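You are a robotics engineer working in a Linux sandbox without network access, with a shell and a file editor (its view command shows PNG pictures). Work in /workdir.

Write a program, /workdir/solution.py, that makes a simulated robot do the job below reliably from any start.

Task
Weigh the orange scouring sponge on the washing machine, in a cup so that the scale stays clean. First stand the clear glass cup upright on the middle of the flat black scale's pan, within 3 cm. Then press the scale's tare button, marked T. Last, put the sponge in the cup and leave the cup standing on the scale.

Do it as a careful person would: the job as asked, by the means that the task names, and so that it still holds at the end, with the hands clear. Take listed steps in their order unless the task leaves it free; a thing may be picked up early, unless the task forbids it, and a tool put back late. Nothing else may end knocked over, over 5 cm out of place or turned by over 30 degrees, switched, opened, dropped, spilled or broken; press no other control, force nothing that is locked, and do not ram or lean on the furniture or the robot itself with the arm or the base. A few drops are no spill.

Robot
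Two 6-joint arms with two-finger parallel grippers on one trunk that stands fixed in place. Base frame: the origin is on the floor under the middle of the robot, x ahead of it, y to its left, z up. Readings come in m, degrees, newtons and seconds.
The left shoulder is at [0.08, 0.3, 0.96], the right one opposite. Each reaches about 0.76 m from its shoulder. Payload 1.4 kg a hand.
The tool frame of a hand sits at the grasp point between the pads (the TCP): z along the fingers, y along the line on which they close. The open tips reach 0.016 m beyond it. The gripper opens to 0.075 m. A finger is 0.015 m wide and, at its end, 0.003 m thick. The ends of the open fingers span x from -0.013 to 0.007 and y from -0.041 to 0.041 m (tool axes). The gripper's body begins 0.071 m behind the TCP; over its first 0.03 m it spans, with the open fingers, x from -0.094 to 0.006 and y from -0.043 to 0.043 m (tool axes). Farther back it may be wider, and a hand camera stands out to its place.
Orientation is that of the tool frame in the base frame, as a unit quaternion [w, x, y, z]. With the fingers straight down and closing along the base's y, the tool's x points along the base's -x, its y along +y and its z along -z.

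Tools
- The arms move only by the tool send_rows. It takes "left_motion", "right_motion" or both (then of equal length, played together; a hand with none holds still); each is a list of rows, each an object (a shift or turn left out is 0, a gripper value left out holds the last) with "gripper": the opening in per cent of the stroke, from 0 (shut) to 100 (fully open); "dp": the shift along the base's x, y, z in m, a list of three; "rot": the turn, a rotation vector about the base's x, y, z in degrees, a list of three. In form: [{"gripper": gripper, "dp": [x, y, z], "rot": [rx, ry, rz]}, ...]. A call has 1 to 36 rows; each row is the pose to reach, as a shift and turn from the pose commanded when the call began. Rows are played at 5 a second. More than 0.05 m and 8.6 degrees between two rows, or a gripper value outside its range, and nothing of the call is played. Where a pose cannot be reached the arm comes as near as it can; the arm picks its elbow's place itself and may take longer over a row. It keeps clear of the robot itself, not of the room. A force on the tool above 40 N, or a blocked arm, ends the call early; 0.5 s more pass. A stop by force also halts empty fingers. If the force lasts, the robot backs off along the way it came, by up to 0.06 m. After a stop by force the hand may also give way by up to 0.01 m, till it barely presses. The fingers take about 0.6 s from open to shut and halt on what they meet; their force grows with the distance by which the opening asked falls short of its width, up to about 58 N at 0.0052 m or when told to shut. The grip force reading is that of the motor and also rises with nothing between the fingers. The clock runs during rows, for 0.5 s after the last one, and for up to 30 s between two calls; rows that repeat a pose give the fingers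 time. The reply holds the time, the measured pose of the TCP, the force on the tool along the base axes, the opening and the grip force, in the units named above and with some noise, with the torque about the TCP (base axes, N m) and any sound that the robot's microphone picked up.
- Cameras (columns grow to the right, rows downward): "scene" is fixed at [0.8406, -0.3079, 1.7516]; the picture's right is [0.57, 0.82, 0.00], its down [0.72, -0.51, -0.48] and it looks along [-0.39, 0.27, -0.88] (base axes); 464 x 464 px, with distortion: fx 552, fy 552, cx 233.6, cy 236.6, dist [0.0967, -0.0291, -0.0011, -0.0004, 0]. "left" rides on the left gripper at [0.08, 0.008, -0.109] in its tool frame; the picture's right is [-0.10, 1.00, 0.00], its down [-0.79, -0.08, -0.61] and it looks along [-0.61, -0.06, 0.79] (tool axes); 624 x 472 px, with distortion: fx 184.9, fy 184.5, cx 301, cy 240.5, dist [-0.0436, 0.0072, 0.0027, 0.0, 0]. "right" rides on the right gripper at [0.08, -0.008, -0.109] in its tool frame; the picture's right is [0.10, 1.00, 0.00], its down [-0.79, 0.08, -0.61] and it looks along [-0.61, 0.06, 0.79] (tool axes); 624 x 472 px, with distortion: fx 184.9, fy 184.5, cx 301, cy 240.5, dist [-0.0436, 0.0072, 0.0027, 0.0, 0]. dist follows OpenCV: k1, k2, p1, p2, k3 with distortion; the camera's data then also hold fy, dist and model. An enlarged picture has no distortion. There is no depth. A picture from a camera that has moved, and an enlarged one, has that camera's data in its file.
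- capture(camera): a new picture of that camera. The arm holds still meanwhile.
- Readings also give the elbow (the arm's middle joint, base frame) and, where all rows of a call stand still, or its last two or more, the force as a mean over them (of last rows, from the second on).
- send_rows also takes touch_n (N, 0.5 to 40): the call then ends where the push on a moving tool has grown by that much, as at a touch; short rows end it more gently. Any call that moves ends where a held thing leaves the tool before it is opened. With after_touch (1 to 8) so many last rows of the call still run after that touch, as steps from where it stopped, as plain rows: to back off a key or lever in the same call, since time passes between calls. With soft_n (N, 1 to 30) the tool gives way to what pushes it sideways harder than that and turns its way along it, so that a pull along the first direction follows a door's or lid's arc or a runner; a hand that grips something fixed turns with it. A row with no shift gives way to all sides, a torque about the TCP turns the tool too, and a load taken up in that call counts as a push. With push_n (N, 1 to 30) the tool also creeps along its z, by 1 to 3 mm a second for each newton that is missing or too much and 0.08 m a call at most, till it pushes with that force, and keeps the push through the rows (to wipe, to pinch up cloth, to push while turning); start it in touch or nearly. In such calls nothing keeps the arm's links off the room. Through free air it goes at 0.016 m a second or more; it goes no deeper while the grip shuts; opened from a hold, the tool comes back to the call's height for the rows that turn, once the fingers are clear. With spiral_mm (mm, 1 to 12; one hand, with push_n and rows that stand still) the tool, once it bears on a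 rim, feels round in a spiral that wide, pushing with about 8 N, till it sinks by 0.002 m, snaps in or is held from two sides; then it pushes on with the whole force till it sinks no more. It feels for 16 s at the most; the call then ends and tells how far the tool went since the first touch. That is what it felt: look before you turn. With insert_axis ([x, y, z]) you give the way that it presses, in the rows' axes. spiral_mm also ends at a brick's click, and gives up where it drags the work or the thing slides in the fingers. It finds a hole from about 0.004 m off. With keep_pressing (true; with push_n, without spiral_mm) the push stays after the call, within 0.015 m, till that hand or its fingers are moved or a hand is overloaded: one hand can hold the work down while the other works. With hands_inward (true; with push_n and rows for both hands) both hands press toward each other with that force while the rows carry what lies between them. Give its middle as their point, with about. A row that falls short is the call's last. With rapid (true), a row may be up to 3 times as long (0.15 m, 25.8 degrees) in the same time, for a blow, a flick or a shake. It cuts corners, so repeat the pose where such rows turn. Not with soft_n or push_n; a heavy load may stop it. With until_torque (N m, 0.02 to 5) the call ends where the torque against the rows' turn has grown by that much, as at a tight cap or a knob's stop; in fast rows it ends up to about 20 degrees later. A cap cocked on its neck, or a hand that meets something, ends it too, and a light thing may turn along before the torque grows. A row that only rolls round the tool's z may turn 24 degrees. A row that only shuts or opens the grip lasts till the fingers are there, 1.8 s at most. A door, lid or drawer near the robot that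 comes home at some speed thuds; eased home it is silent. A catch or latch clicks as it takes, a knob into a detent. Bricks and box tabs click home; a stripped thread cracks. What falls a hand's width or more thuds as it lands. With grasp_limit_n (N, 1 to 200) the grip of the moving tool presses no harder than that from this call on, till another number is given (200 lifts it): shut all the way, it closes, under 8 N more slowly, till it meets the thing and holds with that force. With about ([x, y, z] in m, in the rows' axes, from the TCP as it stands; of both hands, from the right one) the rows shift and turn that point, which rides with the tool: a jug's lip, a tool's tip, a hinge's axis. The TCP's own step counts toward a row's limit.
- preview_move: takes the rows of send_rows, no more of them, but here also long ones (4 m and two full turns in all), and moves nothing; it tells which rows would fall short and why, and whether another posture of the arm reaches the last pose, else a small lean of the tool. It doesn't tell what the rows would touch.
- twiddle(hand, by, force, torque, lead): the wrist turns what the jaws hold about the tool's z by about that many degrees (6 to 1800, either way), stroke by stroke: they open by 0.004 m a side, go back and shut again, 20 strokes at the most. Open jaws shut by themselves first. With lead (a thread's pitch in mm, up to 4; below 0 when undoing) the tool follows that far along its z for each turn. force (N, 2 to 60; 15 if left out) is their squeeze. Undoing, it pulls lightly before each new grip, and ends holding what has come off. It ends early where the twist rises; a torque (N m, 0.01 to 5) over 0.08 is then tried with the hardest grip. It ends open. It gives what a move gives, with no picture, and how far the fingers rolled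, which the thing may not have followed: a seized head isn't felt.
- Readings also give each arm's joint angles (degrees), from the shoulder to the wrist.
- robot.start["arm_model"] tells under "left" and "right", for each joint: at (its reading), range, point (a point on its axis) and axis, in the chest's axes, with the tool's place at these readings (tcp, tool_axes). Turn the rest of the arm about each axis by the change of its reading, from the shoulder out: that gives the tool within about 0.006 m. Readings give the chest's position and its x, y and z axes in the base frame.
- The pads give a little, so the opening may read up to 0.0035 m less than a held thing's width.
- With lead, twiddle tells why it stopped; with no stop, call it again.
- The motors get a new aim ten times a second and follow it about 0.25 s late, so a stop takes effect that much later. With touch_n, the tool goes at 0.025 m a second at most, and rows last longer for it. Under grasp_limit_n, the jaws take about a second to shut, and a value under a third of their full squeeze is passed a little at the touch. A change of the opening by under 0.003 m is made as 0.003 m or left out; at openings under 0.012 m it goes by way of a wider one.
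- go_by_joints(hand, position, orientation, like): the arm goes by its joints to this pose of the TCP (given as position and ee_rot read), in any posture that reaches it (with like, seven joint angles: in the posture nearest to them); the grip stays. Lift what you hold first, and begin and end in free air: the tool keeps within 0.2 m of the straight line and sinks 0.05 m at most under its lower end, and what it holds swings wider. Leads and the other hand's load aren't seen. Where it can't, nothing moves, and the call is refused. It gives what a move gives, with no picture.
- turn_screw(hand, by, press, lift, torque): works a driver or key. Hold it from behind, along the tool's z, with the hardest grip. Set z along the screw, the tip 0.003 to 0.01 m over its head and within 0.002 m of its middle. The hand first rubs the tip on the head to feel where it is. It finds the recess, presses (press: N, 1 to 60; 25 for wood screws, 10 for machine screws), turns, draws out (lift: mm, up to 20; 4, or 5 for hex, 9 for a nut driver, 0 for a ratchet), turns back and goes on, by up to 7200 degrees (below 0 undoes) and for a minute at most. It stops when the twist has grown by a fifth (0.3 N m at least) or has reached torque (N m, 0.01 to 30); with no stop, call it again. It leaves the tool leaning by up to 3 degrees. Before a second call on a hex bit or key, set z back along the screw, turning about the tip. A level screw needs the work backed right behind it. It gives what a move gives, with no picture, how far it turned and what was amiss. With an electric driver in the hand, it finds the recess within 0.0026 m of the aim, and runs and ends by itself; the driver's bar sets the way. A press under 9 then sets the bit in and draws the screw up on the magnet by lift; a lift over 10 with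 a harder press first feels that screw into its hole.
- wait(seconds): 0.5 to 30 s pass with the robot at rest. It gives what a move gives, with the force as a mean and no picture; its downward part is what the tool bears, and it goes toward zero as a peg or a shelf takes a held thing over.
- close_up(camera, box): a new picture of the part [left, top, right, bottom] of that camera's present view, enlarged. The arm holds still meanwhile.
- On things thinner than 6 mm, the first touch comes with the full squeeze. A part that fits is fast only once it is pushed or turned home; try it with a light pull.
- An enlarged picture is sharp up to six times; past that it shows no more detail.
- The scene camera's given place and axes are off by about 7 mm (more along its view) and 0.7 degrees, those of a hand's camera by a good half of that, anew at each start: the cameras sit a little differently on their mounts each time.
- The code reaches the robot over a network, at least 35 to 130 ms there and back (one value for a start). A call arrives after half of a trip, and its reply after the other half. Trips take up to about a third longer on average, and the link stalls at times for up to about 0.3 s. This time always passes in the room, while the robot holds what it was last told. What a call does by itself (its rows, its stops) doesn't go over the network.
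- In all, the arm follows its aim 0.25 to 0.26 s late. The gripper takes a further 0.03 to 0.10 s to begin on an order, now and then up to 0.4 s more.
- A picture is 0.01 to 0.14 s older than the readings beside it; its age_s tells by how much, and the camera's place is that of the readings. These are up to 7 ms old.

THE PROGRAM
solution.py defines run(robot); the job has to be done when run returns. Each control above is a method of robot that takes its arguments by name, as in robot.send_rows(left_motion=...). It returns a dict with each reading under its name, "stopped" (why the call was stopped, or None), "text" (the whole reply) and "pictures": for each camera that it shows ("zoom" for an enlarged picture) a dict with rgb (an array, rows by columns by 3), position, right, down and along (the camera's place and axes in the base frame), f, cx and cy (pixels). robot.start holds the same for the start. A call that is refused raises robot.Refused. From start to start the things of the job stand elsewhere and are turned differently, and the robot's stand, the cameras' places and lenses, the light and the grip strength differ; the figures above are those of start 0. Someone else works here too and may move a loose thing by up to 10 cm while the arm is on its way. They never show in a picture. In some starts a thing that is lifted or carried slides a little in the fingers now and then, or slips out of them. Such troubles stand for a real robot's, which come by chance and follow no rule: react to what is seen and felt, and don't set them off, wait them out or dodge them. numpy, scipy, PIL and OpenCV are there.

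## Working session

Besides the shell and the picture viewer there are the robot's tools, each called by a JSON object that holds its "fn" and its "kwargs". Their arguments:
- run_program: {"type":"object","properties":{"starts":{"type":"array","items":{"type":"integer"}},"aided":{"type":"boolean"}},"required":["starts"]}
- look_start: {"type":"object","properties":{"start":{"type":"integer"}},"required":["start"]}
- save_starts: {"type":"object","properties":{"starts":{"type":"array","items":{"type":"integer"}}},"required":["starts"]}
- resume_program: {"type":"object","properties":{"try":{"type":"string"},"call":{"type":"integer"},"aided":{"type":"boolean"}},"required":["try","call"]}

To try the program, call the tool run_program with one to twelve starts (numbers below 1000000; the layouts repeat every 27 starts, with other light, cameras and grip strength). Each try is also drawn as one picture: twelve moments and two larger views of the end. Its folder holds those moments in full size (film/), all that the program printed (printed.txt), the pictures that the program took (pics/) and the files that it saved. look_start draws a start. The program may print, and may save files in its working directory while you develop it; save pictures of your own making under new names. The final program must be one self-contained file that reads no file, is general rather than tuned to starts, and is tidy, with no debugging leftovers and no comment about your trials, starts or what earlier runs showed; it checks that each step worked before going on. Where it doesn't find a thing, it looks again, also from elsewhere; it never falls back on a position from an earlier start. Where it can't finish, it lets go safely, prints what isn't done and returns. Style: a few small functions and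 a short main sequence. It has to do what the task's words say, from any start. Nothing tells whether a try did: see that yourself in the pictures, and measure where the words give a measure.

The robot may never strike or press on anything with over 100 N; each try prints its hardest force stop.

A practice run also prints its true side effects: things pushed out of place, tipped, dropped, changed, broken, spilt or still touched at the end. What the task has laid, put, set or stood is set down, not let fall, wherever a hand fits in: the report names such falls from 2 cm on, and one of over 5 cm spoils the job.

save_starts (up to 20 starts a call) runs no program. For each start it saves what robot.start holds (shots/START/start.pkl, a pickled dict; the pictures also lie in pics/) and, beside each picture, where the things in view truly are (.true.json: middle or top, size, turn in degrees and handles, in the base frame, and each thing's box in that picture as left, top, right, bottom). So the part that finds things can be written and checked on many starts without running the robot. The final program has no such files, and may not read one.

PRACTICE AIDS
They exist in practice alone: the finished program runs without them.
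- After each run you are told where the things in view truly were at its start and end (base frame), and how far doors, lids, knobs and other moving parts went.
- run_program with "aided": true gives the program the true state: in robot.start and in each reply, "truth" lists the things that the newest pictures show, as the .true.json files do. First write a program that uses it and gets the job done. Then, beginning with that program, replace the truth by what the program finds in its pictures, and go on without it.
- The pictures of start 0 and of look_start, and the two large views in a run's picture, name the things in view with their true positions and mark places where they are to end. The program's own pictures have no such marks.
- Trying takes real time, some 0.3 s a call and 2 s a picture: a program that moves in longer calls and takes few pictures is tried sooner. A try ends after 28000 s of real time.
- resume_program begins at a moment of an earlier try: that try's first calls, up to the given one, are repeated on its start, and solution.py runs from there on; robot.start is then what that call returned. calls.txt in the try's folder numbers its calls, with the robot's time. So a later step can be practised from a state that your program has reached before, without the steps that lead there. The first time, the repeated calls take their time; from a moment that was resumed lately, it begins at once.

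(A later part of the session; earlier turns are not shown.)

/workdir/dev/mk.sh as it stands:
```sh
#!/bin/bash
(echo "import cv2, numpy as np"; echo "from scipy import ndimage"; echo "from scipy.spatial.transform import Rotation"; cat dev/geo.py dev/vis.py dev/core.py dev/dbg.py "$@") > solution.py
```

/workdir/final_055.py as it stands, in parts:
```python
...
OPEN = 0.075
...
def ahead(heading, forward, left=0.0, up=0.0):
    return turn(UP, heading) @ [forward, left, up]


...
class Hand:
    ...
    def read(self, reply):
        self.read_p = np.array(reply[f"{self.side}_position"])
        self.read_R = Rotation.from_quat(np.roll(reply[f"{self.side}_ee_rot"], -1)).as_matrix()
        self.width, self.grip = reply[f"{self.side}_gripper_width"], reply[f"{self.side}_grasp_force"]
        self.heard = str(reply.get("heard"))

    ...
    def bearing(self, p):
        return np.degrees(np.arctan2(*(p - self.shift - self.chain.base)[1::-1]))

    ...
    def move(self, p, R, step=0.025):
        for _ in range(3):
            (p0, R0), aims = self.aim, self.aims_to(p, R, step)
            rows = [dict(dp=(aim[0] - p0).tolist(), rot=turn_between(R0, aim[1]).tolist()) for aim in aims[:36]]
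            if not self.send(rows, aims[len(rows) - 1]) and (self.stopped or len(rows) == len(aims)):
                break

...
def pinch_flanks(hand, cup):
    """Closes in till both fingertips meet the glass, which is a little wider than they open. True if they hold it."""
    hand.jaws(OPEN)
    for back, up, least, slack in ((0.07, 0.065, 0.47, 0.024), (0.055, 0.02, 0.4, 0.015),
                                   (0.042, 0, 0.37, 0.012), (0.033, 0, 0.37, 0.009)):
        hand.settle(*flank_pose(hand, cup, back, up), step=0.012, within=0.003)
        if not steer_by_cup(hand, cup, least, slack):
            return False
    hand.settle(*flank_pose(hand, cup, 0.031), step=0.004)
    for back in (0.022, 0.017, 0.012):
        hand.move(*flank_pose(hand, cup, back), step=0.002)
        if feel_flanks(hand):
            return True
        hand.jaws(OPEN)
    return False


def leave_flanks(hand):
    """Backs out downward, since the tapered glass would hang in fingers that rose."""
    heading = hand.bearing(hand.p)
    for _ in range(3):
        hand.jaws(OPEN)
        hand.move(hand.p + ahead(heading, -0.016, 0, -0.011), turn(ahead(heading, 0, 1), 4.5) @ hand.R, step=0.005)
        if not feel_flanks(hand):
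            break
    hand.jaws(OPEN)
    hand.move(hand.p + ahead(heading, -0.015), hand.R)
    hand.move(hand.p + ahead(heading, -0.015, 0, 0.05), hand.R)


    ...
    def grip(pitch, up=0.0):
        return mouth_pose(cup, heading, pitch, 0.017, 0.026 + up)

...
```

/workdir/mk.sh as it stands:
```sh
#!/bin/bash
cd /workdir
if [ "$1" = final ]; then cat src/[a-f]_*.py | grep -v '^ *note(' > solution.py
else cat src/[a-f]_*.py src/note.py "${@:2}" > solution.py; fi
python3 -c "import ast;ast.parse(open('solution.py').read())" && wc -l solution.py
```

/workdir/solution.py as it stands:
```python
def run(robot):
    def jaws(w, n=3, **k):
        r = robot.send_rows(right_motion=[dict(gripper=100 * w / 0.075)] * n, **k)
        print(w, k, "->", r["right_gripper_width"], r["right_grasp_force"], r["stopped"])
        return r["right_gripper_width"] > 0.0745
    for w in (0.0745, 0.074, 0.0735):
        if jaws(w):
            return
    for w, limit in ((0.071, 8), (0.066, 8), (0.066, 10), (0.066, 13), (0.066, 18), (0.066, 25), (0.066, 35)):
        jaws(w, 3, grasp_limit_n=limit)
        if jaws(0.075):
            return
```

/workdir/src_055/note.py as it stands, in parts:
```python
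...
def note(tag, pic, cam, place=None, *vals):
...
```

```bash
cd /workdir && python3 - <<'E'
import glob
f=glob.glob('/workdir/src/f_*.py')[0]
s=open(f).read()
a='''def leave_flanks(hand):
    """Backs out downward, since the tapered glass would hang in fingers that rose."""
    heading = hand.bearing(hand.p)
    for _ in range(3):
        hand.jaws(OPEN)
'''
assert a in s
s=s.replace(a,'''def open_wide(hand):
    """Opens the fingers fully. The gripper may leave out so small a step; it then goes by way of a firmer grip."""
    hand.jaws(OPEN)
    for force in (25, 40):
        if hand.grip > 2:
            note("stuck", None, hand, hand.p)
            hand.jaws(0.066, grasp_limit_n=force)
            hand.jaws(OPEN)


def leave_flanks(hand):
    """Backs out downward, since the tapered glass would hang in fingers that rose."""
    heading = hand.bearing(hand.p)
    for _ in range(3):
        open_wide(hand)
''')
a='''            break
    hand.jaws(OPEN)
    hand.move(hand.p + ahead(heading, -0.015), hand.R)'''
assert a in s
s=s.replace(a,'''            break
    open_wide(hand)
    hand.move(hand.p + ahead(heading, -0.015), hand.R)''')
open(f,'w').write(s)
E
bash mk.sh final && grep -c "note" solution.py; awk 'length>125' solution.py; diff final_055.py solution.py | grep -c '^[<>]'; rm -rf src_064; cp -r src src_064; cp solution.py final_064.py
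```

```text
1041 solution.py
0
69
```

{"fn": "run_program", "kwargs": {"starts": [312,313,314,315,316,317,318,319,320,321,322,323]}}

```text
start 312: the program ran to its end; ended at 172 s after 119 calls; force stops 0; side effects: none; picture: runs/064_start312/film.png
truly, at the start (base frame, m): tumbler middle [0.515, 0.544, 0.896], turned 149.0 degrees; kitchen scale pan top [0.578, 0.32, 0.868], turned -90.0 degrees; kitchen scale tare button middle [0.474, 0.265, 0.869], slid to -0.0 (shut 0.0, open 0.002); scouring sponge middle [0.584, 0.173, 0.884]; tumbler top [0.515, 0.544, 0.862], turned 149.0 degrees; washing machine programme dial middle [0.399, 0.305, 0.768], turned to 0.0 degrees (shut 0.0, open 300.0); kitchen scale middle [0.56, 0.32, 0.859], turned -90.0 degrees; soap basket middle [0.585, 0.172, 0.88], turned -78.0 degrees; detergent drawer middle [0.457, 0.503, 0.767], slid to -0.0 (shut 0.0, open 0.13); washing machine start button middle [0.403, 0.055, 0.776], slid to -0.0 (shut 0.0, open 0.004); hand soap bottle middle [0.63, 0.072, 0.922], turned -90.0 degrees; hand soap pump middle [0.63, 0.054, 1.025], slid to -0.0 (shut 0.0, open 0.013); washing powder box middle [0.717, 0.078, 0.956], turned -90.0 degrees; washing machine door middle [0.396, 0.304, 0.455], turned to -0.0 degrees (shut 0.0, open 92.0)
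truly, at the end (base frame, m): tumbler middle [0.588, 0.317, 0.914], turned 117.0 degrees; kitchen scale pan top [0.578, 0.32, 0.868], turned -90.0 degrees; kitchen scale tare button middle [0.474, 0.265, 0.869], slid to -0.0 (shut 0.0, open 0.002); scouring sponge middle [0.588, 0.316, 0.922]; tumbler top [0.588, 0.317, 0.88], turned 117.0 degrees; washing machine programme dial middle [0.399, 0.305, 0.768], turned to 0.0 degrees (shut 0.0, open 300.0); kitchen scale middle [0.56, 0.32, 0.859], turned -90.0 degrees; washing machine start button middle [0.403, 0.055, 0.776], slid to -0.0 (shut 0.0, open 0.004); detergent drawer middle [0.457, 0.503, 0.767], slid to -0.0 (shut 0.0, open 0.13); soap basket middle [0.585, 0.172, 0.88], turned -78.0 degrees; hand soap pump middle [0.63, 0.054, 1.025], slid to -0.0 (shut 0.0, open 0.013); hand soap bottle middle [0.63, 0.072, 0.922], turned -90.0 degrees
truly, parts that move: kitchen scale tare button slides from 0 (shut) to 2 (open) mm: -0 at the start, -0 to 2 on the way, -0 at the end; washing machine programme dial turns from 0 (shut) to 300 (open) degrees: 0 at the start, 0 to 0 on the way, 0 at the end; detergent drawer slides from 0 (shut) to 130 (open) mm: -0 at the start, -0 to -0 on the way, -0 at the end; washing machine start button slides from 0 (shut) to 4 (open) mm: -0 at the start, -0 to -0 on the way, -0 at the end; hand soap pump slides from 0 (shut) to 13 (open) mm: -0 at the start, -0 to -0 on the way, -0 at the end; washing machine door turns from 0 (shut) to 92 (open) degrees: -0 at the start, -0 to -0 on the way, -0 at the end
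Done: the sponge is in the glass on the tared scale.

start 313: the program ran to its end; ended at 145 s after 94 calls; force stops 0; side effects: none; picture: runs/064_start313/film.png
truly, at the start (base frame, m): tumbler middle [0.591, 0.476, 0.896], turned -40.0 degrees; kitchen scale pan top [0.528, 0.32, 0.868], turned -90.0 degrees; kitchen scale tare button middle [0.424, 0.265, 0.869], slid to -0.0 (shut 0.0, open 0.002); scouring sponge middle [0.534, 0.173, 0.884]; tumbler top [0.591, 0.476, 0.862], turned -40.0 degrees; kitchen scale middle [0.51, 0.32, 0.859], turned -90.0 degrees; washing machine programme dial middle [0.349, 0.305, 0.768], turned to 0.0 degrees (shut 0.0, open 300.0); soap basket middle [0.535, 0.172, 0.88], turned -78.0 degrees; detergent drawer middle [0.407, 0.503, 0.767], slid to -0.0 (shut 0.0, open 0.13); washing machine start button middle [0.353, 0.055, 0.776], slid to -0.0 (shut 0.0, open 0.004); hand soap bottle middle [0.58, 0.072, 0.922], turned -90.0 degrees; hand soap pump middle [0.58, 0.054, 1.025], slid to -0.0 (shut 0.0, open 0.013); washing powder box middle [0.667, 0.078, 0.956], turned -90.0 degrees; washing machine door middle [0.346, 0.304, 0.455], turned to -0.0 degrees (shut 0.0, open 92.0); rag box middle [0.815, 0.165, 0.951], turned -90.0 degrees
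truly, at the end (base frame, m): tumbler middle [0.529, 0.321, 0.914], turned -57.0 degrees; kitchen scale pan top [0.528, 0.32, 0.868], turned -90.0 degrees; kitchen scale tare button middle [0.424, 0.265, 0.869], slid to -0.0 (shut 0.0, open 0.002); scouring sponge middle [0.53, 0.321, 0.92]; tumbler top [0.529, 0.321, 0.88], turned -57.0 degrees; washing machine programme dial middle [0.349, 0.305, 0.768], turned to 0.0 degrees (shut 0.0, open 300.0); kitchen scale middle [0.51, 0.32, 0.859], turned -90.0 degrees; soap basket middle [0.535, 0.172, 0.88], turned -78.0 degrees; washing machine start button middle [0.353, 0.055, 0.776], slid to -0.0 (shut 0.0, open 0.004); detergent drawer middle [0.407, 0.503, 0.767], slid to -0.0 (shut 0.0, open 0.13); hand soap pump middle [0.58, 0.054, 1.025], slid to -0.0 (shut 0.0, open 0.013); hand soap bottle middle [0.58, 0.072, 0.922], turned -90.0 degrees
truly, parts that move: kitchen scale tare button slides from 0 (shut) to 2 (open) mm: -0 at the start, -0 to 2 on the way, -0 at the end; washing machine programme dial turns from 0 (shut) to 300 (open) degrees: 0 at the start, 0 to 0 on the way, 0 at the end; detergent drawer slides from 0 (shut) to 130 (open) mm: -0 at the start, -0 to -0 on the way, -0 at the end; washing machine start button slides from 0 (shut) to 4 (open) mm: -0 at the start, -0 to -0 on the way, -0 at the end; hand soap pump slides from 0 (shut) to 13 (open) mm: -0 at the start, -0 to -0 on the way, -0 at the end; washing machine door turns from 0 (shut) to 92 (open) degrees: -0 at the start, -0 to -0 on the way, -0 at the end
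Done: the sponge is in the glass on the tared scale.

start 314: the program ran to its end; ended at 353 s after 240 calls; force stops 0; side effects: none; picture: runs/064_start314/film.png
truly, at the start (base frame, m): tumbler middle [0.759, 0.02, 0.896], turned -12.0 degrees; kitchen scale pan top [0.6, -0.147, 0.868], turned -135.0 degrees; kitchen scale tare button middle [0.487, -0.112, 0.869], slid to -0.0 (shut 0.0, open 0.002); scouring sponge middle [0.5, -0.255, 0.884]; tumbler top [0.759, 0.02, 0.862], turned -12.0 degrees; hand soap bottle middle [0.461, -0.359, 0.922], turned -135.0 degrees; soap basket middle [0.5, -0.257, 0.88], turned -123.0 degrees; hand soap pump middle [0.448, -0.372, 1.025], slid to -0.0 (shut 0.0, open 0.013); washing powder box middle [0.527, -0.416, 0.956], turned -135.0 degrees; kitchen scale middle [0.587, -0.134, 0.859], turned -135.0 degrees; washing machine programme dial middle [0.463, -0.031, 0.768], turned to 0.0 degrees (shut 0.0, open 300.0); rag box middle [0.693, -0.46, 0.951], turned -135.0 degrees; detergent drawer middle [0.644, 0.068, 0.767], slid to -0.0 (shut 0.0, open 0.13)
truly, at the end (base frame, m): tumbler middle [0.735, 0.042, 0.896], turned -31.0 degrees; kitchen scale pan top [0.6, -0.147, 0.868], turned -135.0 degrees; kitchen scale tare button middle [0.487, -0.112, 0.869], slid to -0.0 (shut 0.0, open 0.002); scouring sponge middle [0.502, -0.256, 0.884]; tumbler top [0.735, 0.042, 0.862], turned -31.0 degrees; hand soap pump middle [0.448, -0.372, 1.025], slid to -0.0 (shut 0.0, open 0.013); hand soap bottle middle [0.461, -0.359, 0.922], turned -135.0 degrees; soap basket middle [0.501, -0.258, 0.88], turned -123.0 degrees; washing powder box middle [0.527, -0.416, 0.956], turned -135.0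 degrees; kitchen scale middle [0.587, -0.134, 0.859], turned -135.0 degrees; washing machine programme dial middle [0.463, -0.031, 0.768], turned to 0.0 degrees (shut 0.0, open 300.0)
truly, parts that move: kitchen scale tare button slides from 0 (shut) to 2 (open) mm: -0 at the start, -0 to -0 on the way, -0 at the end; hand soap pump slides from 0 (shut) to 13 (open) mm: -0 at the start, -0 to -0 on the way, -0 at the end; washing machine programme dial turns from 0 (shut) to 300 (open) degrees: 0 at the start, 0 to 0 on the way, 0 at the end; detergent drawer slides from 0 (shut) to 130 (open) mm: -0 at the start, -0 to -0 on the way, -0 at the end
Not done: stand the glass on the scale, press tare, put the sponge in the glass (the glass does not stand on the middle of the pan).

start 315: the program ran to its end; ended at 198 s after 133 calls; force stops 0; side effects: none; picture: runs/064_start315/film.png
truly, at the start (base frame, m): tumbler middle [0.793, -0.047, 0.896], turned -177.0 degrees; kitchen scale pan top [0.6, -0.147, 0.868], turned -135.0 degrees; kitchen scale tare button middle [0.487, -0.112, 0.869], slid to -0.0 (shut 0.0, open 0.002); scouring sponge middle [0.5, -0.255, 0.884]; tumbler top [0.793, -0.047, 0.862], turned -177.0 degrees; washing machine start button middle [0.288, -0.211, 0.776], slid to -0.0 (shut 0.0, open 0.004); hand soap bottle middle [0.461, -0.359, 0.922], turned -135.0 degrees; soap basket middle [0.5, -0.257, 0.88], turned -123.0 degrees; hand soap pump middle [0.448, -0.372, 1.025], slid to -0.0 (shut 0.0, open 0.013); washing powder box middle [0.527, -0.416, 0.956], turned -135.0 degrees; kitchen scale middle [0.587, -0.134, 0.859], turned -135.0 degrees; washing machine programme dial middle [0.463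, -0.031, 0.768], turned to 0.0 degrees (shut 0.0, open 300.0); rag box middle [0.693, -0.46, 0.951], turned -135.0 degrees; detergent drawer middle [0.644, 0.068, 0.767], slid to -0.0 (shut 0.0, open 0.13)
truly, at the end (base frame, m): tumbler middle [0.605, -0.148, 0.914], turned 169.0 degrees; kitchen scale pan top [0.6, -0.147, 0.868], turned -135.0 degrees; kitchen scale tare button middle [0.487, -0.112, 0.869], slid to -0.0 (shut 0.0, open 0.002); scouring sponge middle [0.604, -0.148, 0.918]; tumbler top [0.605, -0.148, 0.88], turned 169.0 degrees; hand soap pump middle [0.448, -0.372, 1.025], slid to -0.0 (shut 0.0, open 0.013); hand soap bottle middle [0.461, -0.359, 0.922], turned -135.0 degrees; washing machine start button middle [0.288, -0.211, 0.776], slid to -0.0 (shut 0.0, open 0.004); soap basket middle [0.5, -0.257, 0.88], turned -123.0 degrees; washing powder box middle [0.527, -0.416, 0.956], turned -135.0 degrees; kitchen scale middle [0.587, -0.134, 0.859], turned -135.0 degrees; washing machine programme dial middle [0.463, -0.031, 0.768], turned to 0.0 degrees (shut 0.0, open 300.0)
truly, parts that move: kitchen scale tare button slides from 0 (shut) to 2 (open) mm: -0 at the start, -0 to 2 on the way, -0 at the end; washing machine start button slides from 0 (shut) to 4 (open) mm: -0 at the start, -0 to -0 on the way, -0 at the end; hand soap pump slides from 0 (shut) to 13 (open) mm: -0 at the start, -0 to -0 on the way, -0 at the end; washing machine programme dial turns from 0 (shut) to 300 (open) degrees: 0 at the start, 0 to 0 on the way, 0 at the end; detergent drawer slides from 0 (shut) to 130 (open) mm: -0 at the start, -0 to -0 on the way, -0 at the end; washing machine door turns from 0 (shut) to 92 (open) degrees: -0 at the start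, -0 to -0 on the way, -0 at the end
Done: the sponge is in the glass on the tared scale.

start 316: the program ran to its end; ended at 153 s after 95 calls; force stops 0; side effects: none; picture: runs/064_start316/film.png
truly, at the start (base frame, m): tumbler middle [0.684, 0.404, 0.896], turned -1.0 degrees; kitchen scale pan top [0.628, 0.22, 0.868], turned -90.0 degrees; kitchen scale tare button middle [0.524, 0.165, 0.869], slid to -0.0 (shut 0.0, open 0.002); scouring sponge middle [0.634, 0.073, 0.884]; tumbler top [0.684, 0.404, 0.862], turned -1.0 degrees; washing machine programme dial middle [0.449, 0.205, 0.768], turned to 0.0 degrees (shut 0.0, open 300.0); detergent drawer middle [0.507, 0.403, 0.767], slid to -0.0 (shut 0.0, open 0.13); kitchen scale middle [0.61, 0.22, 0.859], turned -90.0 degrees; washing machine start button middle [0.453, -0.045, 0.776], slid to -0.0 (shut 0.0, open 0.004); soap basket middle [0.635, 0.072, 0.88], turned -78.0 degrees; hand soap bottle middle [0.68, -0.028, 0.922], turned -90.0 degrees; hand soap pump middle [0.68, -0.046, 1.025], slid to -0.0 (shut 0.0, open 0.013); washing machine door middle [0.446, 0.204, 0.455], turned to -0.0 degrees (shut 0.0, open 92.0)
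truly, at the end (base frame, m): tumbler middle [0.631, 0.218, 0.914], turned -24.0 degrees; kitchen scale pan top [0.628, 0.22, 0.868], turned -90.0 degrees; kitchen scale tare button middle [0.524, 0.165, 0.869], slid to -0.0 (shut 0.0, open 0.002); scouring sponge middle [0.631, 0.219, 0.924]; tumbler top [0.631, 0.218, 0.88], turned -24.0 degrees; washing machine programme dial middle [0.449, 0.205, 0.768], turned to 0.0 degrees (shut 0.0, open 300.0); detergent drawer middle [0.507, 0.403, 0.767], slid to -0.0 (shut 0.0, open 0.13); kitchen scale middle [0.61, 0.22, 0.859], turned -90.0 degrees; washing machine start button middle [0.453, -0.045, 0.776], slid to -0.0 (shut 0.0, open 0.004)
truly, parts that move: kitchen scale tare button slides from 0 (shut) to 2 (open) mm: -0 at the start, -0 to 2 on the way, -0 at the end; washing machine programme dial turns from 0 (shut) to 300 (open) degrees: 0 at the start, 0 to 0 on the way, 0 at the end; detergent drawer slides from 0 (shut) to 130 (open) mm: -0 at the start, -0 to -0 on the way, -0 at the end; washing machine start button slides from 0 (shut) to 4 (open) mm: -0 at the start, -0 to -0 on the way, -0 at the end; hand soap pump slides from 0 (shut) to 13 (open) mm: -0 at the start, -0 to -0 on the way, -0 at the end; washing machine door turns from 0 (shut) to 92 (open) degrees: -0 at the start, -0 to -0 on the way, -0 at the end
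Done: the sponge is in the glass on the tared scale.

start 317: the program ran to its end; ended at 151 s after 100 calls; force stops 0; side effects: none; picture: runs/064_start317/film.png
truly, at the start (base frame, m): tumbler middle [0.687, 0.018, 0.896], turned 176.0 degrees; kitchen scale pan top [0.6, -0.147, 0.868], turned -135.0 degrees; kitchen scale tare button middle [0.487, -0.112, 0.869], slid to -0.0 (shut 0.0, open 0.002); scouring sponge middle [0.5, -0.255, 0.884]; tumbler top [0.687, 0.018, 0.862], turned 176.0 degrees; washing machine start button middle [0.288, -0.211, 0.776], slid to -0.0 (shut 0.0, open 0.004); hand soap bottle middle [0.461, -0.359, 0.922], turned -135.0 degrees; soap basket middle [0.5, -0.257, 0.88], turned -123.0 degrees; hand soap pump middle [0.448, -0.372, 1.025], slid to -0.0 (shut 0.0, open 0.013); washing powder box middle [0.527, -0.416, 0.956], turned -135.0 degrees; kitchen scale middle [0.587, -0.134, 0.859], turned -135.0 degrees; washing machine programme dial middle [0.463, -0.031, 0.768], turned to 0.0 degrees (shut 0.0, open 300.0); rag box middle [0.693, -0.46, 0.951], turned -135.0 degrees; detergent drawer middle [0.644, 0.068, 0.767], slid to -0.0 (shut 0.0, open 0.13)
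truly, at the end (base frame, m): tumbler middle [0.6, -0.15, 0.914], turned 158.0 degrees; kitchen scale pan top [0.6, -0.147, 0.868], turned -135.0 degrees; kitchen scale tare button middle [0.487, -0.112, 0.869], slid to -0.0 (shut 0.0, open 0.002); scouring sponge middle [0.6, -0.15, 0.921]; tumbler top [0.6, -0.15, 0.88], turned 158.0 degrees; hand soap pump middle [0.448, -0.372, 1.025], slid to -0.0 (shut 0.0, open 0.013); hand soap bottle middle [0.461, -0.359, 0.922], turned -135.0 degrees; washing machine start button middle [0.288, -0.211, 0.776], slid to -0.0 (shut 0.0, open 0.004); soap basket middle [0.5, -0.257, 0.88], turned -123.0 degrees; washing powder box middle [0.527, -0.416, 0.956], turned -135.0 degrees; kitchen scale middle [0.587, -0.134, 0.859], turned -135.0 degrees; washing machine programme dial middle [0.463, -0.031, 0.768], turned to 0.0 degrees (shut 0.0, open 300.0)
truly, parts that move: kitchen scale tare button slides from 0 (shut) to 2 (open) mm: -0 at the start, -0 to 2 on the way, -0 at the end; washing machine start button slides from 0 (shut) to 4 (open) mm: -0 at the start, -0 to -0 on the way, -0 at the end; hand soap pump slides from 0 (shut) to 13 (open) mm: -0 at the start, -0 to -0 on the way, -0 at the end; washing machine programme dial turns from 0 (shut) to 300 (open) degrees: 0 at the start, 0 to 0 on the way, 0 at the end; detergent drawer slides from 0 (shut) to 130 (open) mm: -0 at the start, -0 to -0 on the way, -0 at the end; washing machine door turns from 0 (shut) to 92 (open) degrees: -0 at the start, -0 to -0 on the way, -0 at the end
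Done: the sponge is in the glass on the tared scale.

start 318: the program ran to its end; ended at 232 s after 153 calls; force stops 0; side effects: none; picture: runs/064_start318/film.png
truly, at the start (base frame, m): tumbler middle [0.725, 0.088, 0.896], turned 62.0 degrees; kitchen scale pan top [0.635, -0.112, 0.868], turned -135.0 degrees; kitchen scale tare button middle [0.523, -0.077, 0.869], slid to -0.0 (shut 0.0, open 0.002); scouring sponge middle [0.535, -0.22, 0.884]; tumbler top [0.725, 0.088, 0.862], turned 62.0 degrees; washing machine start button middle [0.324, -0.175, 0.776], slid to -0.0 (shut 0.0, open 0.004); hand soap bottle middle [0.496, -0.324, 0.922], turned -135.0 degrees; hand soap pump middle [0.484, -0.337, 1.025], slid to -0.0 (shut 0.0, open 0.013); soap basket middle [0.535, -0.221, 0.88], turned -123.0 degrees; washing powder box middle [0.562, -0.381, 0.956], turned -135.0 degrees; washing machine programme dial middle [0.498, 0.004, 0.768], turned to 0.0 degrees (shut 0.0, open 300.0); detergent drawer middle [0.679, 0.103, 0.767], slid to -0.0 (shut 0.0, open 0.13); kitchen scale middle [0.622, -0.099, 0.859], turned -135.0 degrees; rag box middle [0.728, -0.424, 0.951], turned -135.0 degrees
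truly, at the end (base frame, m): tumbler middle [0.637, -0.116, 0.914], turned 33.0 degrees; kitchen scale pan top [0.635, -0.112, 0.868], turned -135.0 degrees; kitchen scale tare button middle [0.522, -0.077, 0.869], slid to -0.0 (shut 0.0, open 0.002); scouring sponge middle [0.637, -0.116, 0.922]; tumbler top [0.637, -0.116, 0.88], turned 33.0 degrees; hand soap pump middle [0.484, -0.337, 1.025], slid to -0.0 (shut 0.0, open 0.013); hand soap bottle middle [0.496, -0.324, 0.922], turned -135.0 degrees; washing machine start button middle [0.324, -0.175, 0.776], slid to -0.0 (shut 0.0, open 0.004); soap basket middle [0.535, -0.221, 0.88], turned -123.0 degrees; washing powder box middle [0.562, -0.381, 0.956], turned -135.0 degrees; kitchen scale middle [0.622, -0.099, 0.859], turned -135.0 degrees
truly, parts that move: kitchen scale tare button slides from 0 (shut) to 2 (open) mm: -0 at the start, -0 to 2 on the way, -0 at the end; washing machine start button slides from 0 (shut) to 4 (open) mm: -0 at the start, -0 to -0 on the way, -0 at the end; hand soap pump slides from 0 (shut) to 13 (open) mm: -0 at the start, -0 to -0 on the way, -0 at the end; washing machine programme dial turns from 0 (shut) to 300 (open) degrees: 0 at the start, 0 to 0 on the way, 0 at the end; detergent drawer slides from 0 (shut) to 130 (open) mm: -0 at the start, -0 to -0 on the way, -0 at the end; washing machine door turns from 0 (shut) to 92 (open) degrees: -0 at the start, -0 to -0 on the way, -0 at the end
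Done: the sponge is in the glass on the tared scale.

start 319: the program ran to its end; ended at 197 s after 130 calls; force stops 0; side effects: none; picture: runs/064_start319/film.png
truly, at the start (base frame, m): tumbler middle [0.692, 0.019, 0.896], turned 143.0 degrees; kitchen scale pan top [0.6, -0.147, 0.868], turned -135.0 degrees; kitchen scale tare button middle [0.487, -0.112, 0.869], slid to -0.0 (shut 0.0, open 0.002); scouring sponge middle [0.5, -0.255, 0.884]; tumbler top [0.692, 0.019, 0.862], turned 143.0 degrees; hand soap bottle middle [0.461, -0.359, 0.922], turned -135.0 degrees; soap basket middle [0.5, -0.257, 0.88], turned -123.0 degrees; washing powder box middle [0.527, -0.416, 0.956], turned -135.0 degrees; kitchen scale middle [0.587, -0.134, 0.859], turned -135.0 degrees; washing machine programme dial middle [0.463, -0.031, 0.768], turned to 0.0 degrees (shut 0.0, open 300.0); rag box middle [0.693, -0.46, 0.951], turned -135.0 degrees; detergent drawer middle [0.644, 0.068, 0.767], slid to -0.0 (shut 0.0, open 0.13)
truly, at the end (base frame, m): tumbler middle [0.6, -0.147, 0.914], turned 123.0 degrees; kitchen scale pan top [0.6, -0.147, 0.868], turned -135.0 degrees; kitchen scale tare button middle [0.487, -0.113, 0.869], slid to -0.0 (shut 0.0, open 0.002); scouring sponge middle [0.6, -0.146, 0.923]; tumbler top [0.6, -0.147, 0.88], turned 123.0 degrees; hand soap pump middle [0.448, -0.372, 1.025], slid to -0.0 (shut 0.0, open 0.013); hand soap bottle middle [0.461, -0.359, 0.922], turned -135.0 degrees; washing powder box middle [0.527, -0.416, 0.956], turned -135.0 degrees; soap basket middle [0.501, -0.257, 0.88], turned -123.0 degrees; washing machine start button middle [0.288, -0.211, 0.776], slid to -0.0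 (shut 0.0, open 0.004); kitchen scale middle [0.587, -0.134, 0.859], turned -135.0 degrees; rag box middle [0.693, -0.46, 0.951], turned -135.0 degrees; washing machine programme dial middle [0.463, -0.031, 0.768], turned to 0.0 degrees (shut 0.0, open 300.0); large basin middle [0.682, -0.451, 1.213], turned -135.0 degrees
truly, parts that move: kitchen scale tare button slides from 0 (shut) to 2 (open) mm: -0 at the start, -0 to 1.7 on the way, -0 at the end; washing machine programme dial turns from 0 (shut) to 300 (open) degrees: 0 at the start, 0 to 0 on the way, 0 at the end; detergent drawer slides from 0 (shut) to 130 (open) mm: -0 at the start, -0 to -0 on the way, -0 at the end; hand soap pump slides from 0 (shut) to 13 (open) mm: -0 at the start, -0 to -0 on the way, -0 at the end; washing machine start button slides from 0 (shut) to 4 (open) mm: -0 at the start, -0 to -0 on the way, -0 at the end; washing machine door turns from 0 (shut) to 92 (open) degrees: -0 at the start, -0 to -0 on the way, -0 at the end
Done: the sponge is in the glass on the tared scale.

start 320: the program ran to its end; ended at 150 s after 99 calls; force stops 0; side effects: none; picture: runs/064_start320/film.png
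truly, at the start (base frame, m): tumbler middle [0.505, 0.481, 0.896], turned -126.0 degrees; kitchen scale pan top [0.528, 0.27, 0.868], turned -90.0 degrees; kitchen scale tare button middle [0.424, 0.215, 0.869], slid to -0.0 (shut 0.0, open 0.002); scouring sponge middle [0.534, 0.123, 0.884]; tumbler top [0.505, 0.481, 0.862], turned -126.0 degrees; washing machine programme dial middle [0.349, 0.255, 0.768], turned to 0.0 degrees (shut 0.0, open 300.0); kitchen scale middle [0.51, 0.27, 0.859], turned -90.0 degrees; detergent drawer middle [0.407, 0.453, 0.767], slid to -0.0 (shut 0.0, open 0.13); soap basket middle [0.535, 0.122, 0.88], turned -78.0 degrees; washing machine start button middle [0.353, 0.005, 0.776], slid to -0.0 (shut 0.0, open 0.004); hand soap bottle middle [0.58, 0.022, 0.922], turned -90.0 degrees; hand soap pump middle [0.58, 0.004, 1.025], slid to -0.0 (shut 0.0, open 0.013); washing powder box middle [0.667, 0.028, 0.956], turned -90.0 degrees; washing machine door middle [0.346, 0.254, 0.455], turned to -0.0 degrees (shut 0.0, open 92.0)
truly, at the end (base frame, m): tumbler middle [0.529, 0.267, 0.914], turned -154.0 degrees; kitchen scale pan top [0.528, 0.27, 0.868], turned -90.0 degrees; kitchen scale tare button middle [0.424, 0.215, 0.869], slid to -0.0 (shut 0.0, open 0.002); scouring sponge middle [0.529, 0.266, 0.926]; tumbler top [0.529, 0.267, 0.88], turned -154.0 degrees; washing machine programme dial middle [0.349, 0.255, 0.768], turned to 0.0 degrees (shut 0.0, open 300.0); kitchen scale middle [0.51, 0.27, 0.859], turned -90.0 degrees; detergent drawer middle [0.407, 0.453, 0.767], slid to -0.0 (shut 0.0, open 0.13); soap basket middle [0.535, 0.122, 0.88], turned -78.0 degrees; washing machine start button middle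 [0.353, 0.005, 0.776], slid to -0.0 (shut 0.0, open 0.004); hand soap pump middle [0.58, 0.004, 1.025], slid to -0.0 (shut 0.0, open 0.013); hand soap bottle middle [0.58, 0.022, 0.922], turned -90.0 degrees
truly, parts that move: kitchen scale tare button slides from 0 (shut) to 2 (open) mm: -0 at the start, -0 to 2 on the way, -0 at the end; washing machine programme dial turns from 0 (shut) to 300 (open) degrees: 0 at the start, 0 to 0 on the way, 0 at the end; detergent drawer slides from 0 (shut) to 130 (open) mm: -0 at the start, -0 to -0 on the way, -0 at the end; washing machine start button slides from 0 (shut) to 4 (open) mm: -0 at the start, -0 to -0 on the way, -0 at the end; hand soap pump slides from 0 (shut) to 13 (open) mm: -0 at the start, -0 to -0 on the way, -0 at the end; washing machine door turns from 0 (shut) to 92 (open) degrees: -0 at the start, -0 to -0 on the way, -0 at the end
Done: the sponge is in the glass on the tared scale.

start 321: the program ran to its end; ended at 917 s after 591 calls; force stops 0; side effects: scale was pushed out of place; soap basket was pushed out of place; picture: runs/064_start321/film.png
truly, at the start (base frame, m): tumbler middle [0.689, -0.019, 0.896], turned -133.0 degrees; kitchen scale pan top [0.6, -0.147, 0.868], turned -135.0 degrees; kitchen scale tare button middle [0.487, -0.112, 0.869], slid to -0.0 (shut 0.0, open 0.002); scouring sponge middle [0.5, -0.255, 0.884]; tumbler top [0.689, -0.019, 0.862], turned -133.0 degrees; hand soap bottle middle [0.461, -0.359, 0.922], turned -135.0 degrees; soap basket middle [0.5, -0.257, 0.88], turned -123.0 degrees; hand soap pump middle [0.448, -0.372, 1.025], slid to -0.0 (shut 0.0, open 0.013); washing powder box middle [0.527, -0.416,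 0.956], turned -135.0 degrees; kitchen scale middle [0.587, -0.134, 0.859], turned -135.0 degrees; washing machine programme dial middle [0.463, -0.031, 0.768], turned to 0.0 degrees (shut 0.0, open 300.0); rag box middle [0.693, -0.46, 0.951], turned -135.0 degrees; detergent drawer middle [0.644, 0.068, 0.767], slid to -0.0 (shut 0.0, open 0.13)
truly, at the end (base frame, m): tumbler middle [0.557, -0.165, 0.914], turned 143.0 degrees; kitchen scale pan top [0.56, -0.18, 0.868], turned -120.0 degrees; kitchen scale tare button middle [0.443, -0.175, 0.869], slid to -0.0 (shut 0.0, open 0.002); scouring sponge middle [0.557, -0.165, 0.924]; tumbler top [0.557, -0.165, 0.88], turned 143.0 degrees; hand soap pump middle [0.448, -0.372, 1.025], slid to -0.0 (shut 0.0, open 0.013); hand soap bottle middle [0.461, -0.359, 0.923], turned -135.0 degrees; soap basket middle [0.444, -0.273, 0.88], turned -126.0 degrees; washing powder box middle [0.527, -0.416, 0.956], turned -135.0 degrees; washing machine start button middle [0.288, -0.211, 0.776], slid to -0.0 (shut 0.0, open 0.004); kitchen scale middle [0.545, -0.171, 0.859], turned -120.0 degrees
truly, parts that move: kitchen scale tare button slides from 0 (shut) to 2 (open) mm: -0 at the start, -0 to 2 on the way, -0 at the end; hand soap pump slides from 0 (shut) to 13 (open) mm: -0 at the start, -0 to -0 on the way, -0 at the end; washing machine programme dial turns from 0 (shut) to 300 (open) degrees: 0 at the start, 0 to 0 on the way, 0 at the end; detergent drawer slides from 0 (shut) to 130 (open) mm: -0 at the start, -0 to -0 on the way, -0 at the end; washing machine start button slides from 0 (shut) to 4 (open) mm: -0 at the start, -0 to -0 on the way, -0 at the end
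Done: the sponge is in the glass on the tared scale.

start 322: the program ran to its end; ended at 218 s after 141 calls; force stops 0; side effects: none; picture: runs/064_start322/film.png
truly, at the start (base frame, m): tumbler middle [0.708, 0.021, 0.896], turned -53.0 degrees; kitchen scale pan top [0.6, -0.147, 0.868], turned -135.0 degrees; kitchen scale tare button middle [0.487, -0.112, 0.869], slid to -0.0 (shut 0.0, open 0.002); scouring sponge middle [0.5, -0.255, 0.884]; tumbler top [0.708, 0.021, 0.862], turned -53.0 degrees; washing machine start button middle [0.288, -0.211, 0.776], slid to -0.0 (shut 0.0, open 0.004); hand soap bottle middle [0.461, -0.359, 0.922], turned -135.0 degrees; soap basket middle [0.5, -0.257, 0.88], turned -123.0 degrees; hand soap pump middle [0.448, -0.372, 1.025], slid to -0.0 (shut 0.0, open 0.013); washing powder box middle [0.527, -0.416, 0.956], turned -135.0 degrees; kitchen scale middle [0.587, -0.134, 0.859], turned -135.0 degrees; washing machine programme dial middle [0.463, -0.031, 0.768], turned to 0.0 degrees (shut 0.0, open 300.0); rag box middle [0.693, -0.46, 0.951], turned -135.0 degrees; detergent drawer middle [0.644, 0.068, 0.767], slid to -0.0 (shut 0.0, open 0.13)
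truly, at the end (base frame, m): tumbler middle [0.6, -0.153, 0.914], turned -97.0 degrees; kitchen scale pan top [0.599, -0.148, 0.868], turned -135.0 degrees; kitchen scale tare button middle [0.487, -0.113, 0.869], slid to -0.0 (shut 0.0, open 0.002); scouring sponge middle [0.6, -0.153, 0.92]; tumbler top [0.6, -0.153, 0.88], turned -97.0 degrees; hand soap pump middle [0.448, -0.372, 1.025], slid to -0.0 (shut 0.0, open 0.013); hand soap bottle middle [0.461, -0.359, 0.922], turned -135.0 degrees; washing machine start button middle [0.288, -0.211, 0.776], slid to -0.0 (shut 0.0, open 0.004); soap basket middle [0.501, -0.257, 0.88], turned -123.0 degrees; washing powder box middle [0.527, -0.416, 0.956], turned -135.0 degrees; kitchen scale middle [0.587, -0.135, 0.859], turned -135.0 degrees; washing machine programme dial middle [0.463, -0.031, 0.768], turned to 0.0 degrees (shut 0.0, open 300.0)
truly, parts that move: kitchen scale tare button slides from 0 (shut) to 2 (open) mm: -0 at the start, -0 to 2 on the way, -0 at the end; washing machine start button slides from 0 (shut) to 4 (open) mm: -0 at the start, -0 to -0 on the way, -0 at the end; hand soap pump slides from 0 (shut) to 13 (open) mm: -0 at the start, -0 to -0 on the way, -0 at the end; washing machine programme dial turns from 0 (shut) to 300 (open) degrees: 0 at the start, 0 to 0 on the way, 0 at the end; detergent drawer slides from 0 (shut) to 130 (open) mm: -0 at the start, -0 to -0 on the way, -0 at the end; washing machine door turns from 0 (shut) to 92 (open) degrees: -0 at the start, -0 to -0 on the way, -0 at the end
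Done: the sponge is in the glass on the tared scale.

start 323: the program ran to its end; ended at 196 s after 125 calls; force stops 0; side effects: none; picture: runs/064_start323/film.png
truly, at the start (base frame, m): tumbler middle [0.78, -0.04, 0.896], turned 105.0 degrees; kitchen scale pan top [0.6, -0.147, 0.868], turned -135.0 degrees; kitchen scale tare button middle [0.487, -0.112, 0.869], slid to -0.0 (shut 0.0, open 0.002); scouring sponge middle [0.5, -0.255, 0.884]; tumbler top [0.78, -0.04, 0.862], turned 105.0 degrees; hand soap bottle middle [0.461, -0.359, 0.922], turned -135.0 degrees; soap basket middle [0.5, -0.257, 0.88], turned -123.0 degrees; hand soap pump middle [0.448, -0.372, 1.025], slid to -0.0 (shut 0.0, open 0.013); washing powder box middle [0.527, -0.416, 0.956], turned -135.0 degrees; kitchen scale middle [0.587, -0.134, 0.859], turned -135.0 degrees; washing machine programme dial middle [0.463, -0.031, 0.768], turned to 0.0 degrees (shut 0.0, open 300.0); rag box middle [0.693, -0.46, 0.951], turned -135.0 degrees; detergent drawer middle [0.644, 0.068, 0.767], slid to -0.0 (shut 0.0, open 0.13)
truly, at the end (base frame, m): tumbler middle [0.605, -0.149, 0.914], turned 101.0 degrees; kitchen scale pan top [0.599, -0.147, 0.868], turned -135.0 degrees; kitchen scale tare button middle [0.487, -0.113, 0.869], slid to -0.0 (shut 0.0, open 0.002); scouring sponge middle [0.605, -0.149, 0.924]; tumbler top [0.605, -0.149, 0.88], turned 101.0 degrees; hand soap pump middle [0.448, -0.372, 1.025], slid to -0.0 (shut 0.0, open 0.013); hand soap bottle middle [0.461, -0.359, 0.922], turned -135.0 degrees; washing machine start button middle [0.288, -0.211, 0.776], slid to -0.0 (shut 0.0, open 0.004); soap basket middle [0.5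, -0.257, 0.88], turned -123.0 degrees; washing powder box middle [0.527, -0.416, 0.956], turned -135.0 degrees; kitchen scale middle [0.587, -0.134, 0.859], turned -135.0 degrees; washing machine programme dial middle [0.463, -0.031, 0.768], turned to 0.0 degrees (shut 0.0, open 300.0)
truly, parts that move: kitchen scale tare button slides from 0 (shut) to 2 (open) mm: -0 at the start, -0 to 2 on the way, -0 at the end; hand soap pump slides from 0 (shut) to 13 (open) mm: -0 at the start, -0 to -0 on the way, -0 at the end; washing machine programme dial turns from 0 (shut) to 300 (open) degrees: 0 at the start, 0 to 0 on the way, 0 at the end; detergent drawer slides from 0 (shut) to 130 (open) mm: -0 at the start, -0 to -0 on the way, -0 at the end; washing machine start button slides from 0 (shut) to 4 (open) mm: -0 at the start, -0 to -0 on the way, -0 at the end; washing machine door turns from 0 (shut) to 92 (open) degrees: -0 at the start, -0 to -0 on the way, -0 at the end
Done: the sponge is in the glass on the tared scale.
```

```bash
cd /workdir; cmp solution.py final_064.py && echo same; python3 - <<'E'
import itertools
for s in (314,321):
    L=[l.split() for l in open(f'/workdir/runs/064_start{s}/calls.txt')]
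    out=[]
    for k,g in itertools.groupby(L,key=lambda w:w[3]):
        g=list(g); out.append({'send_rows':'m','capture':'C','close_up':'z'}.get(k,k)+(str(len(g)) if len(g)>1 else '')+(f'@{float(g[0][1]):.0f}' if k=='capture' else ''))
    print(s,' '.join(out)[:1700])
E
ls runs/064_start321/film
```

```text
same
314 m2 C2@5 m z C2@9 z2 m C@14 z m5 z2 m4 z2 m7 C@42 z m2 z2 m7 C@61 z m2 z2 m7 C@78 z m5 z2 m7 C@100 z m3 z2 m7 C@118 z m5 z2 m7 C@139 z m2 z m7 C@156 z m2 z2 m7 C@174 z m C@179 z m z m4 z m8 z m5 z m7 C@246 z m4 z2 m7 C@266 z m5 z2 m7 C@290 z m3 z2 m7 C@309 z m4 z2 m7 C@329 z m4 z2 m8
321 m2 C3@5 m z C2@10 z2 m C@15 z m2 z m C@22 z3 m3 z2 m4 z2 m z2 m2 z2 m20 C@79 z3 m4 z2 m z2 m z2 m4 z2 m20 C@135 z m3 z2 m3 z2 m z2 m4 z2 m17 C@185 z m5 z2 m3 z2 m4 z2 m z2 m20 C@251 z4 m5 z2 m4 z2 m4 z2 m4 z2 m19 C@320 z m5 z2 m4 z2 m4 z2 m4 z2 m20 C@393 z m5 z2 m4 z2 m4 z2 m4 z2 m20 C@469 z m C@474 z m z m6 z m12 z m11 z m11 z m11 z m14 C@627 z m3 z2 m4 z2 m4 z2 m4 z2 m15 C@686 z3 m5 z2 m7 C@709 z m5 z2 m2 z2 m3 z2 m3 z2 m22 C@775 z m4 z2 m4 C@796 z m6 C@808 z m3 C@817 m7 C@832 z2 m C@836 z m z m4 z m8 z2 m5 C@879 z2 m5 z2 m9 C@911 z2 m2
00_0s.png
01_22s.png
02_70s.png
03_108s.png
04_153s.png
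05_216s.png
06_334s.png
07_462s.png
08_555s.png
09_652s.png
10_803s.png
11_917s.png
```

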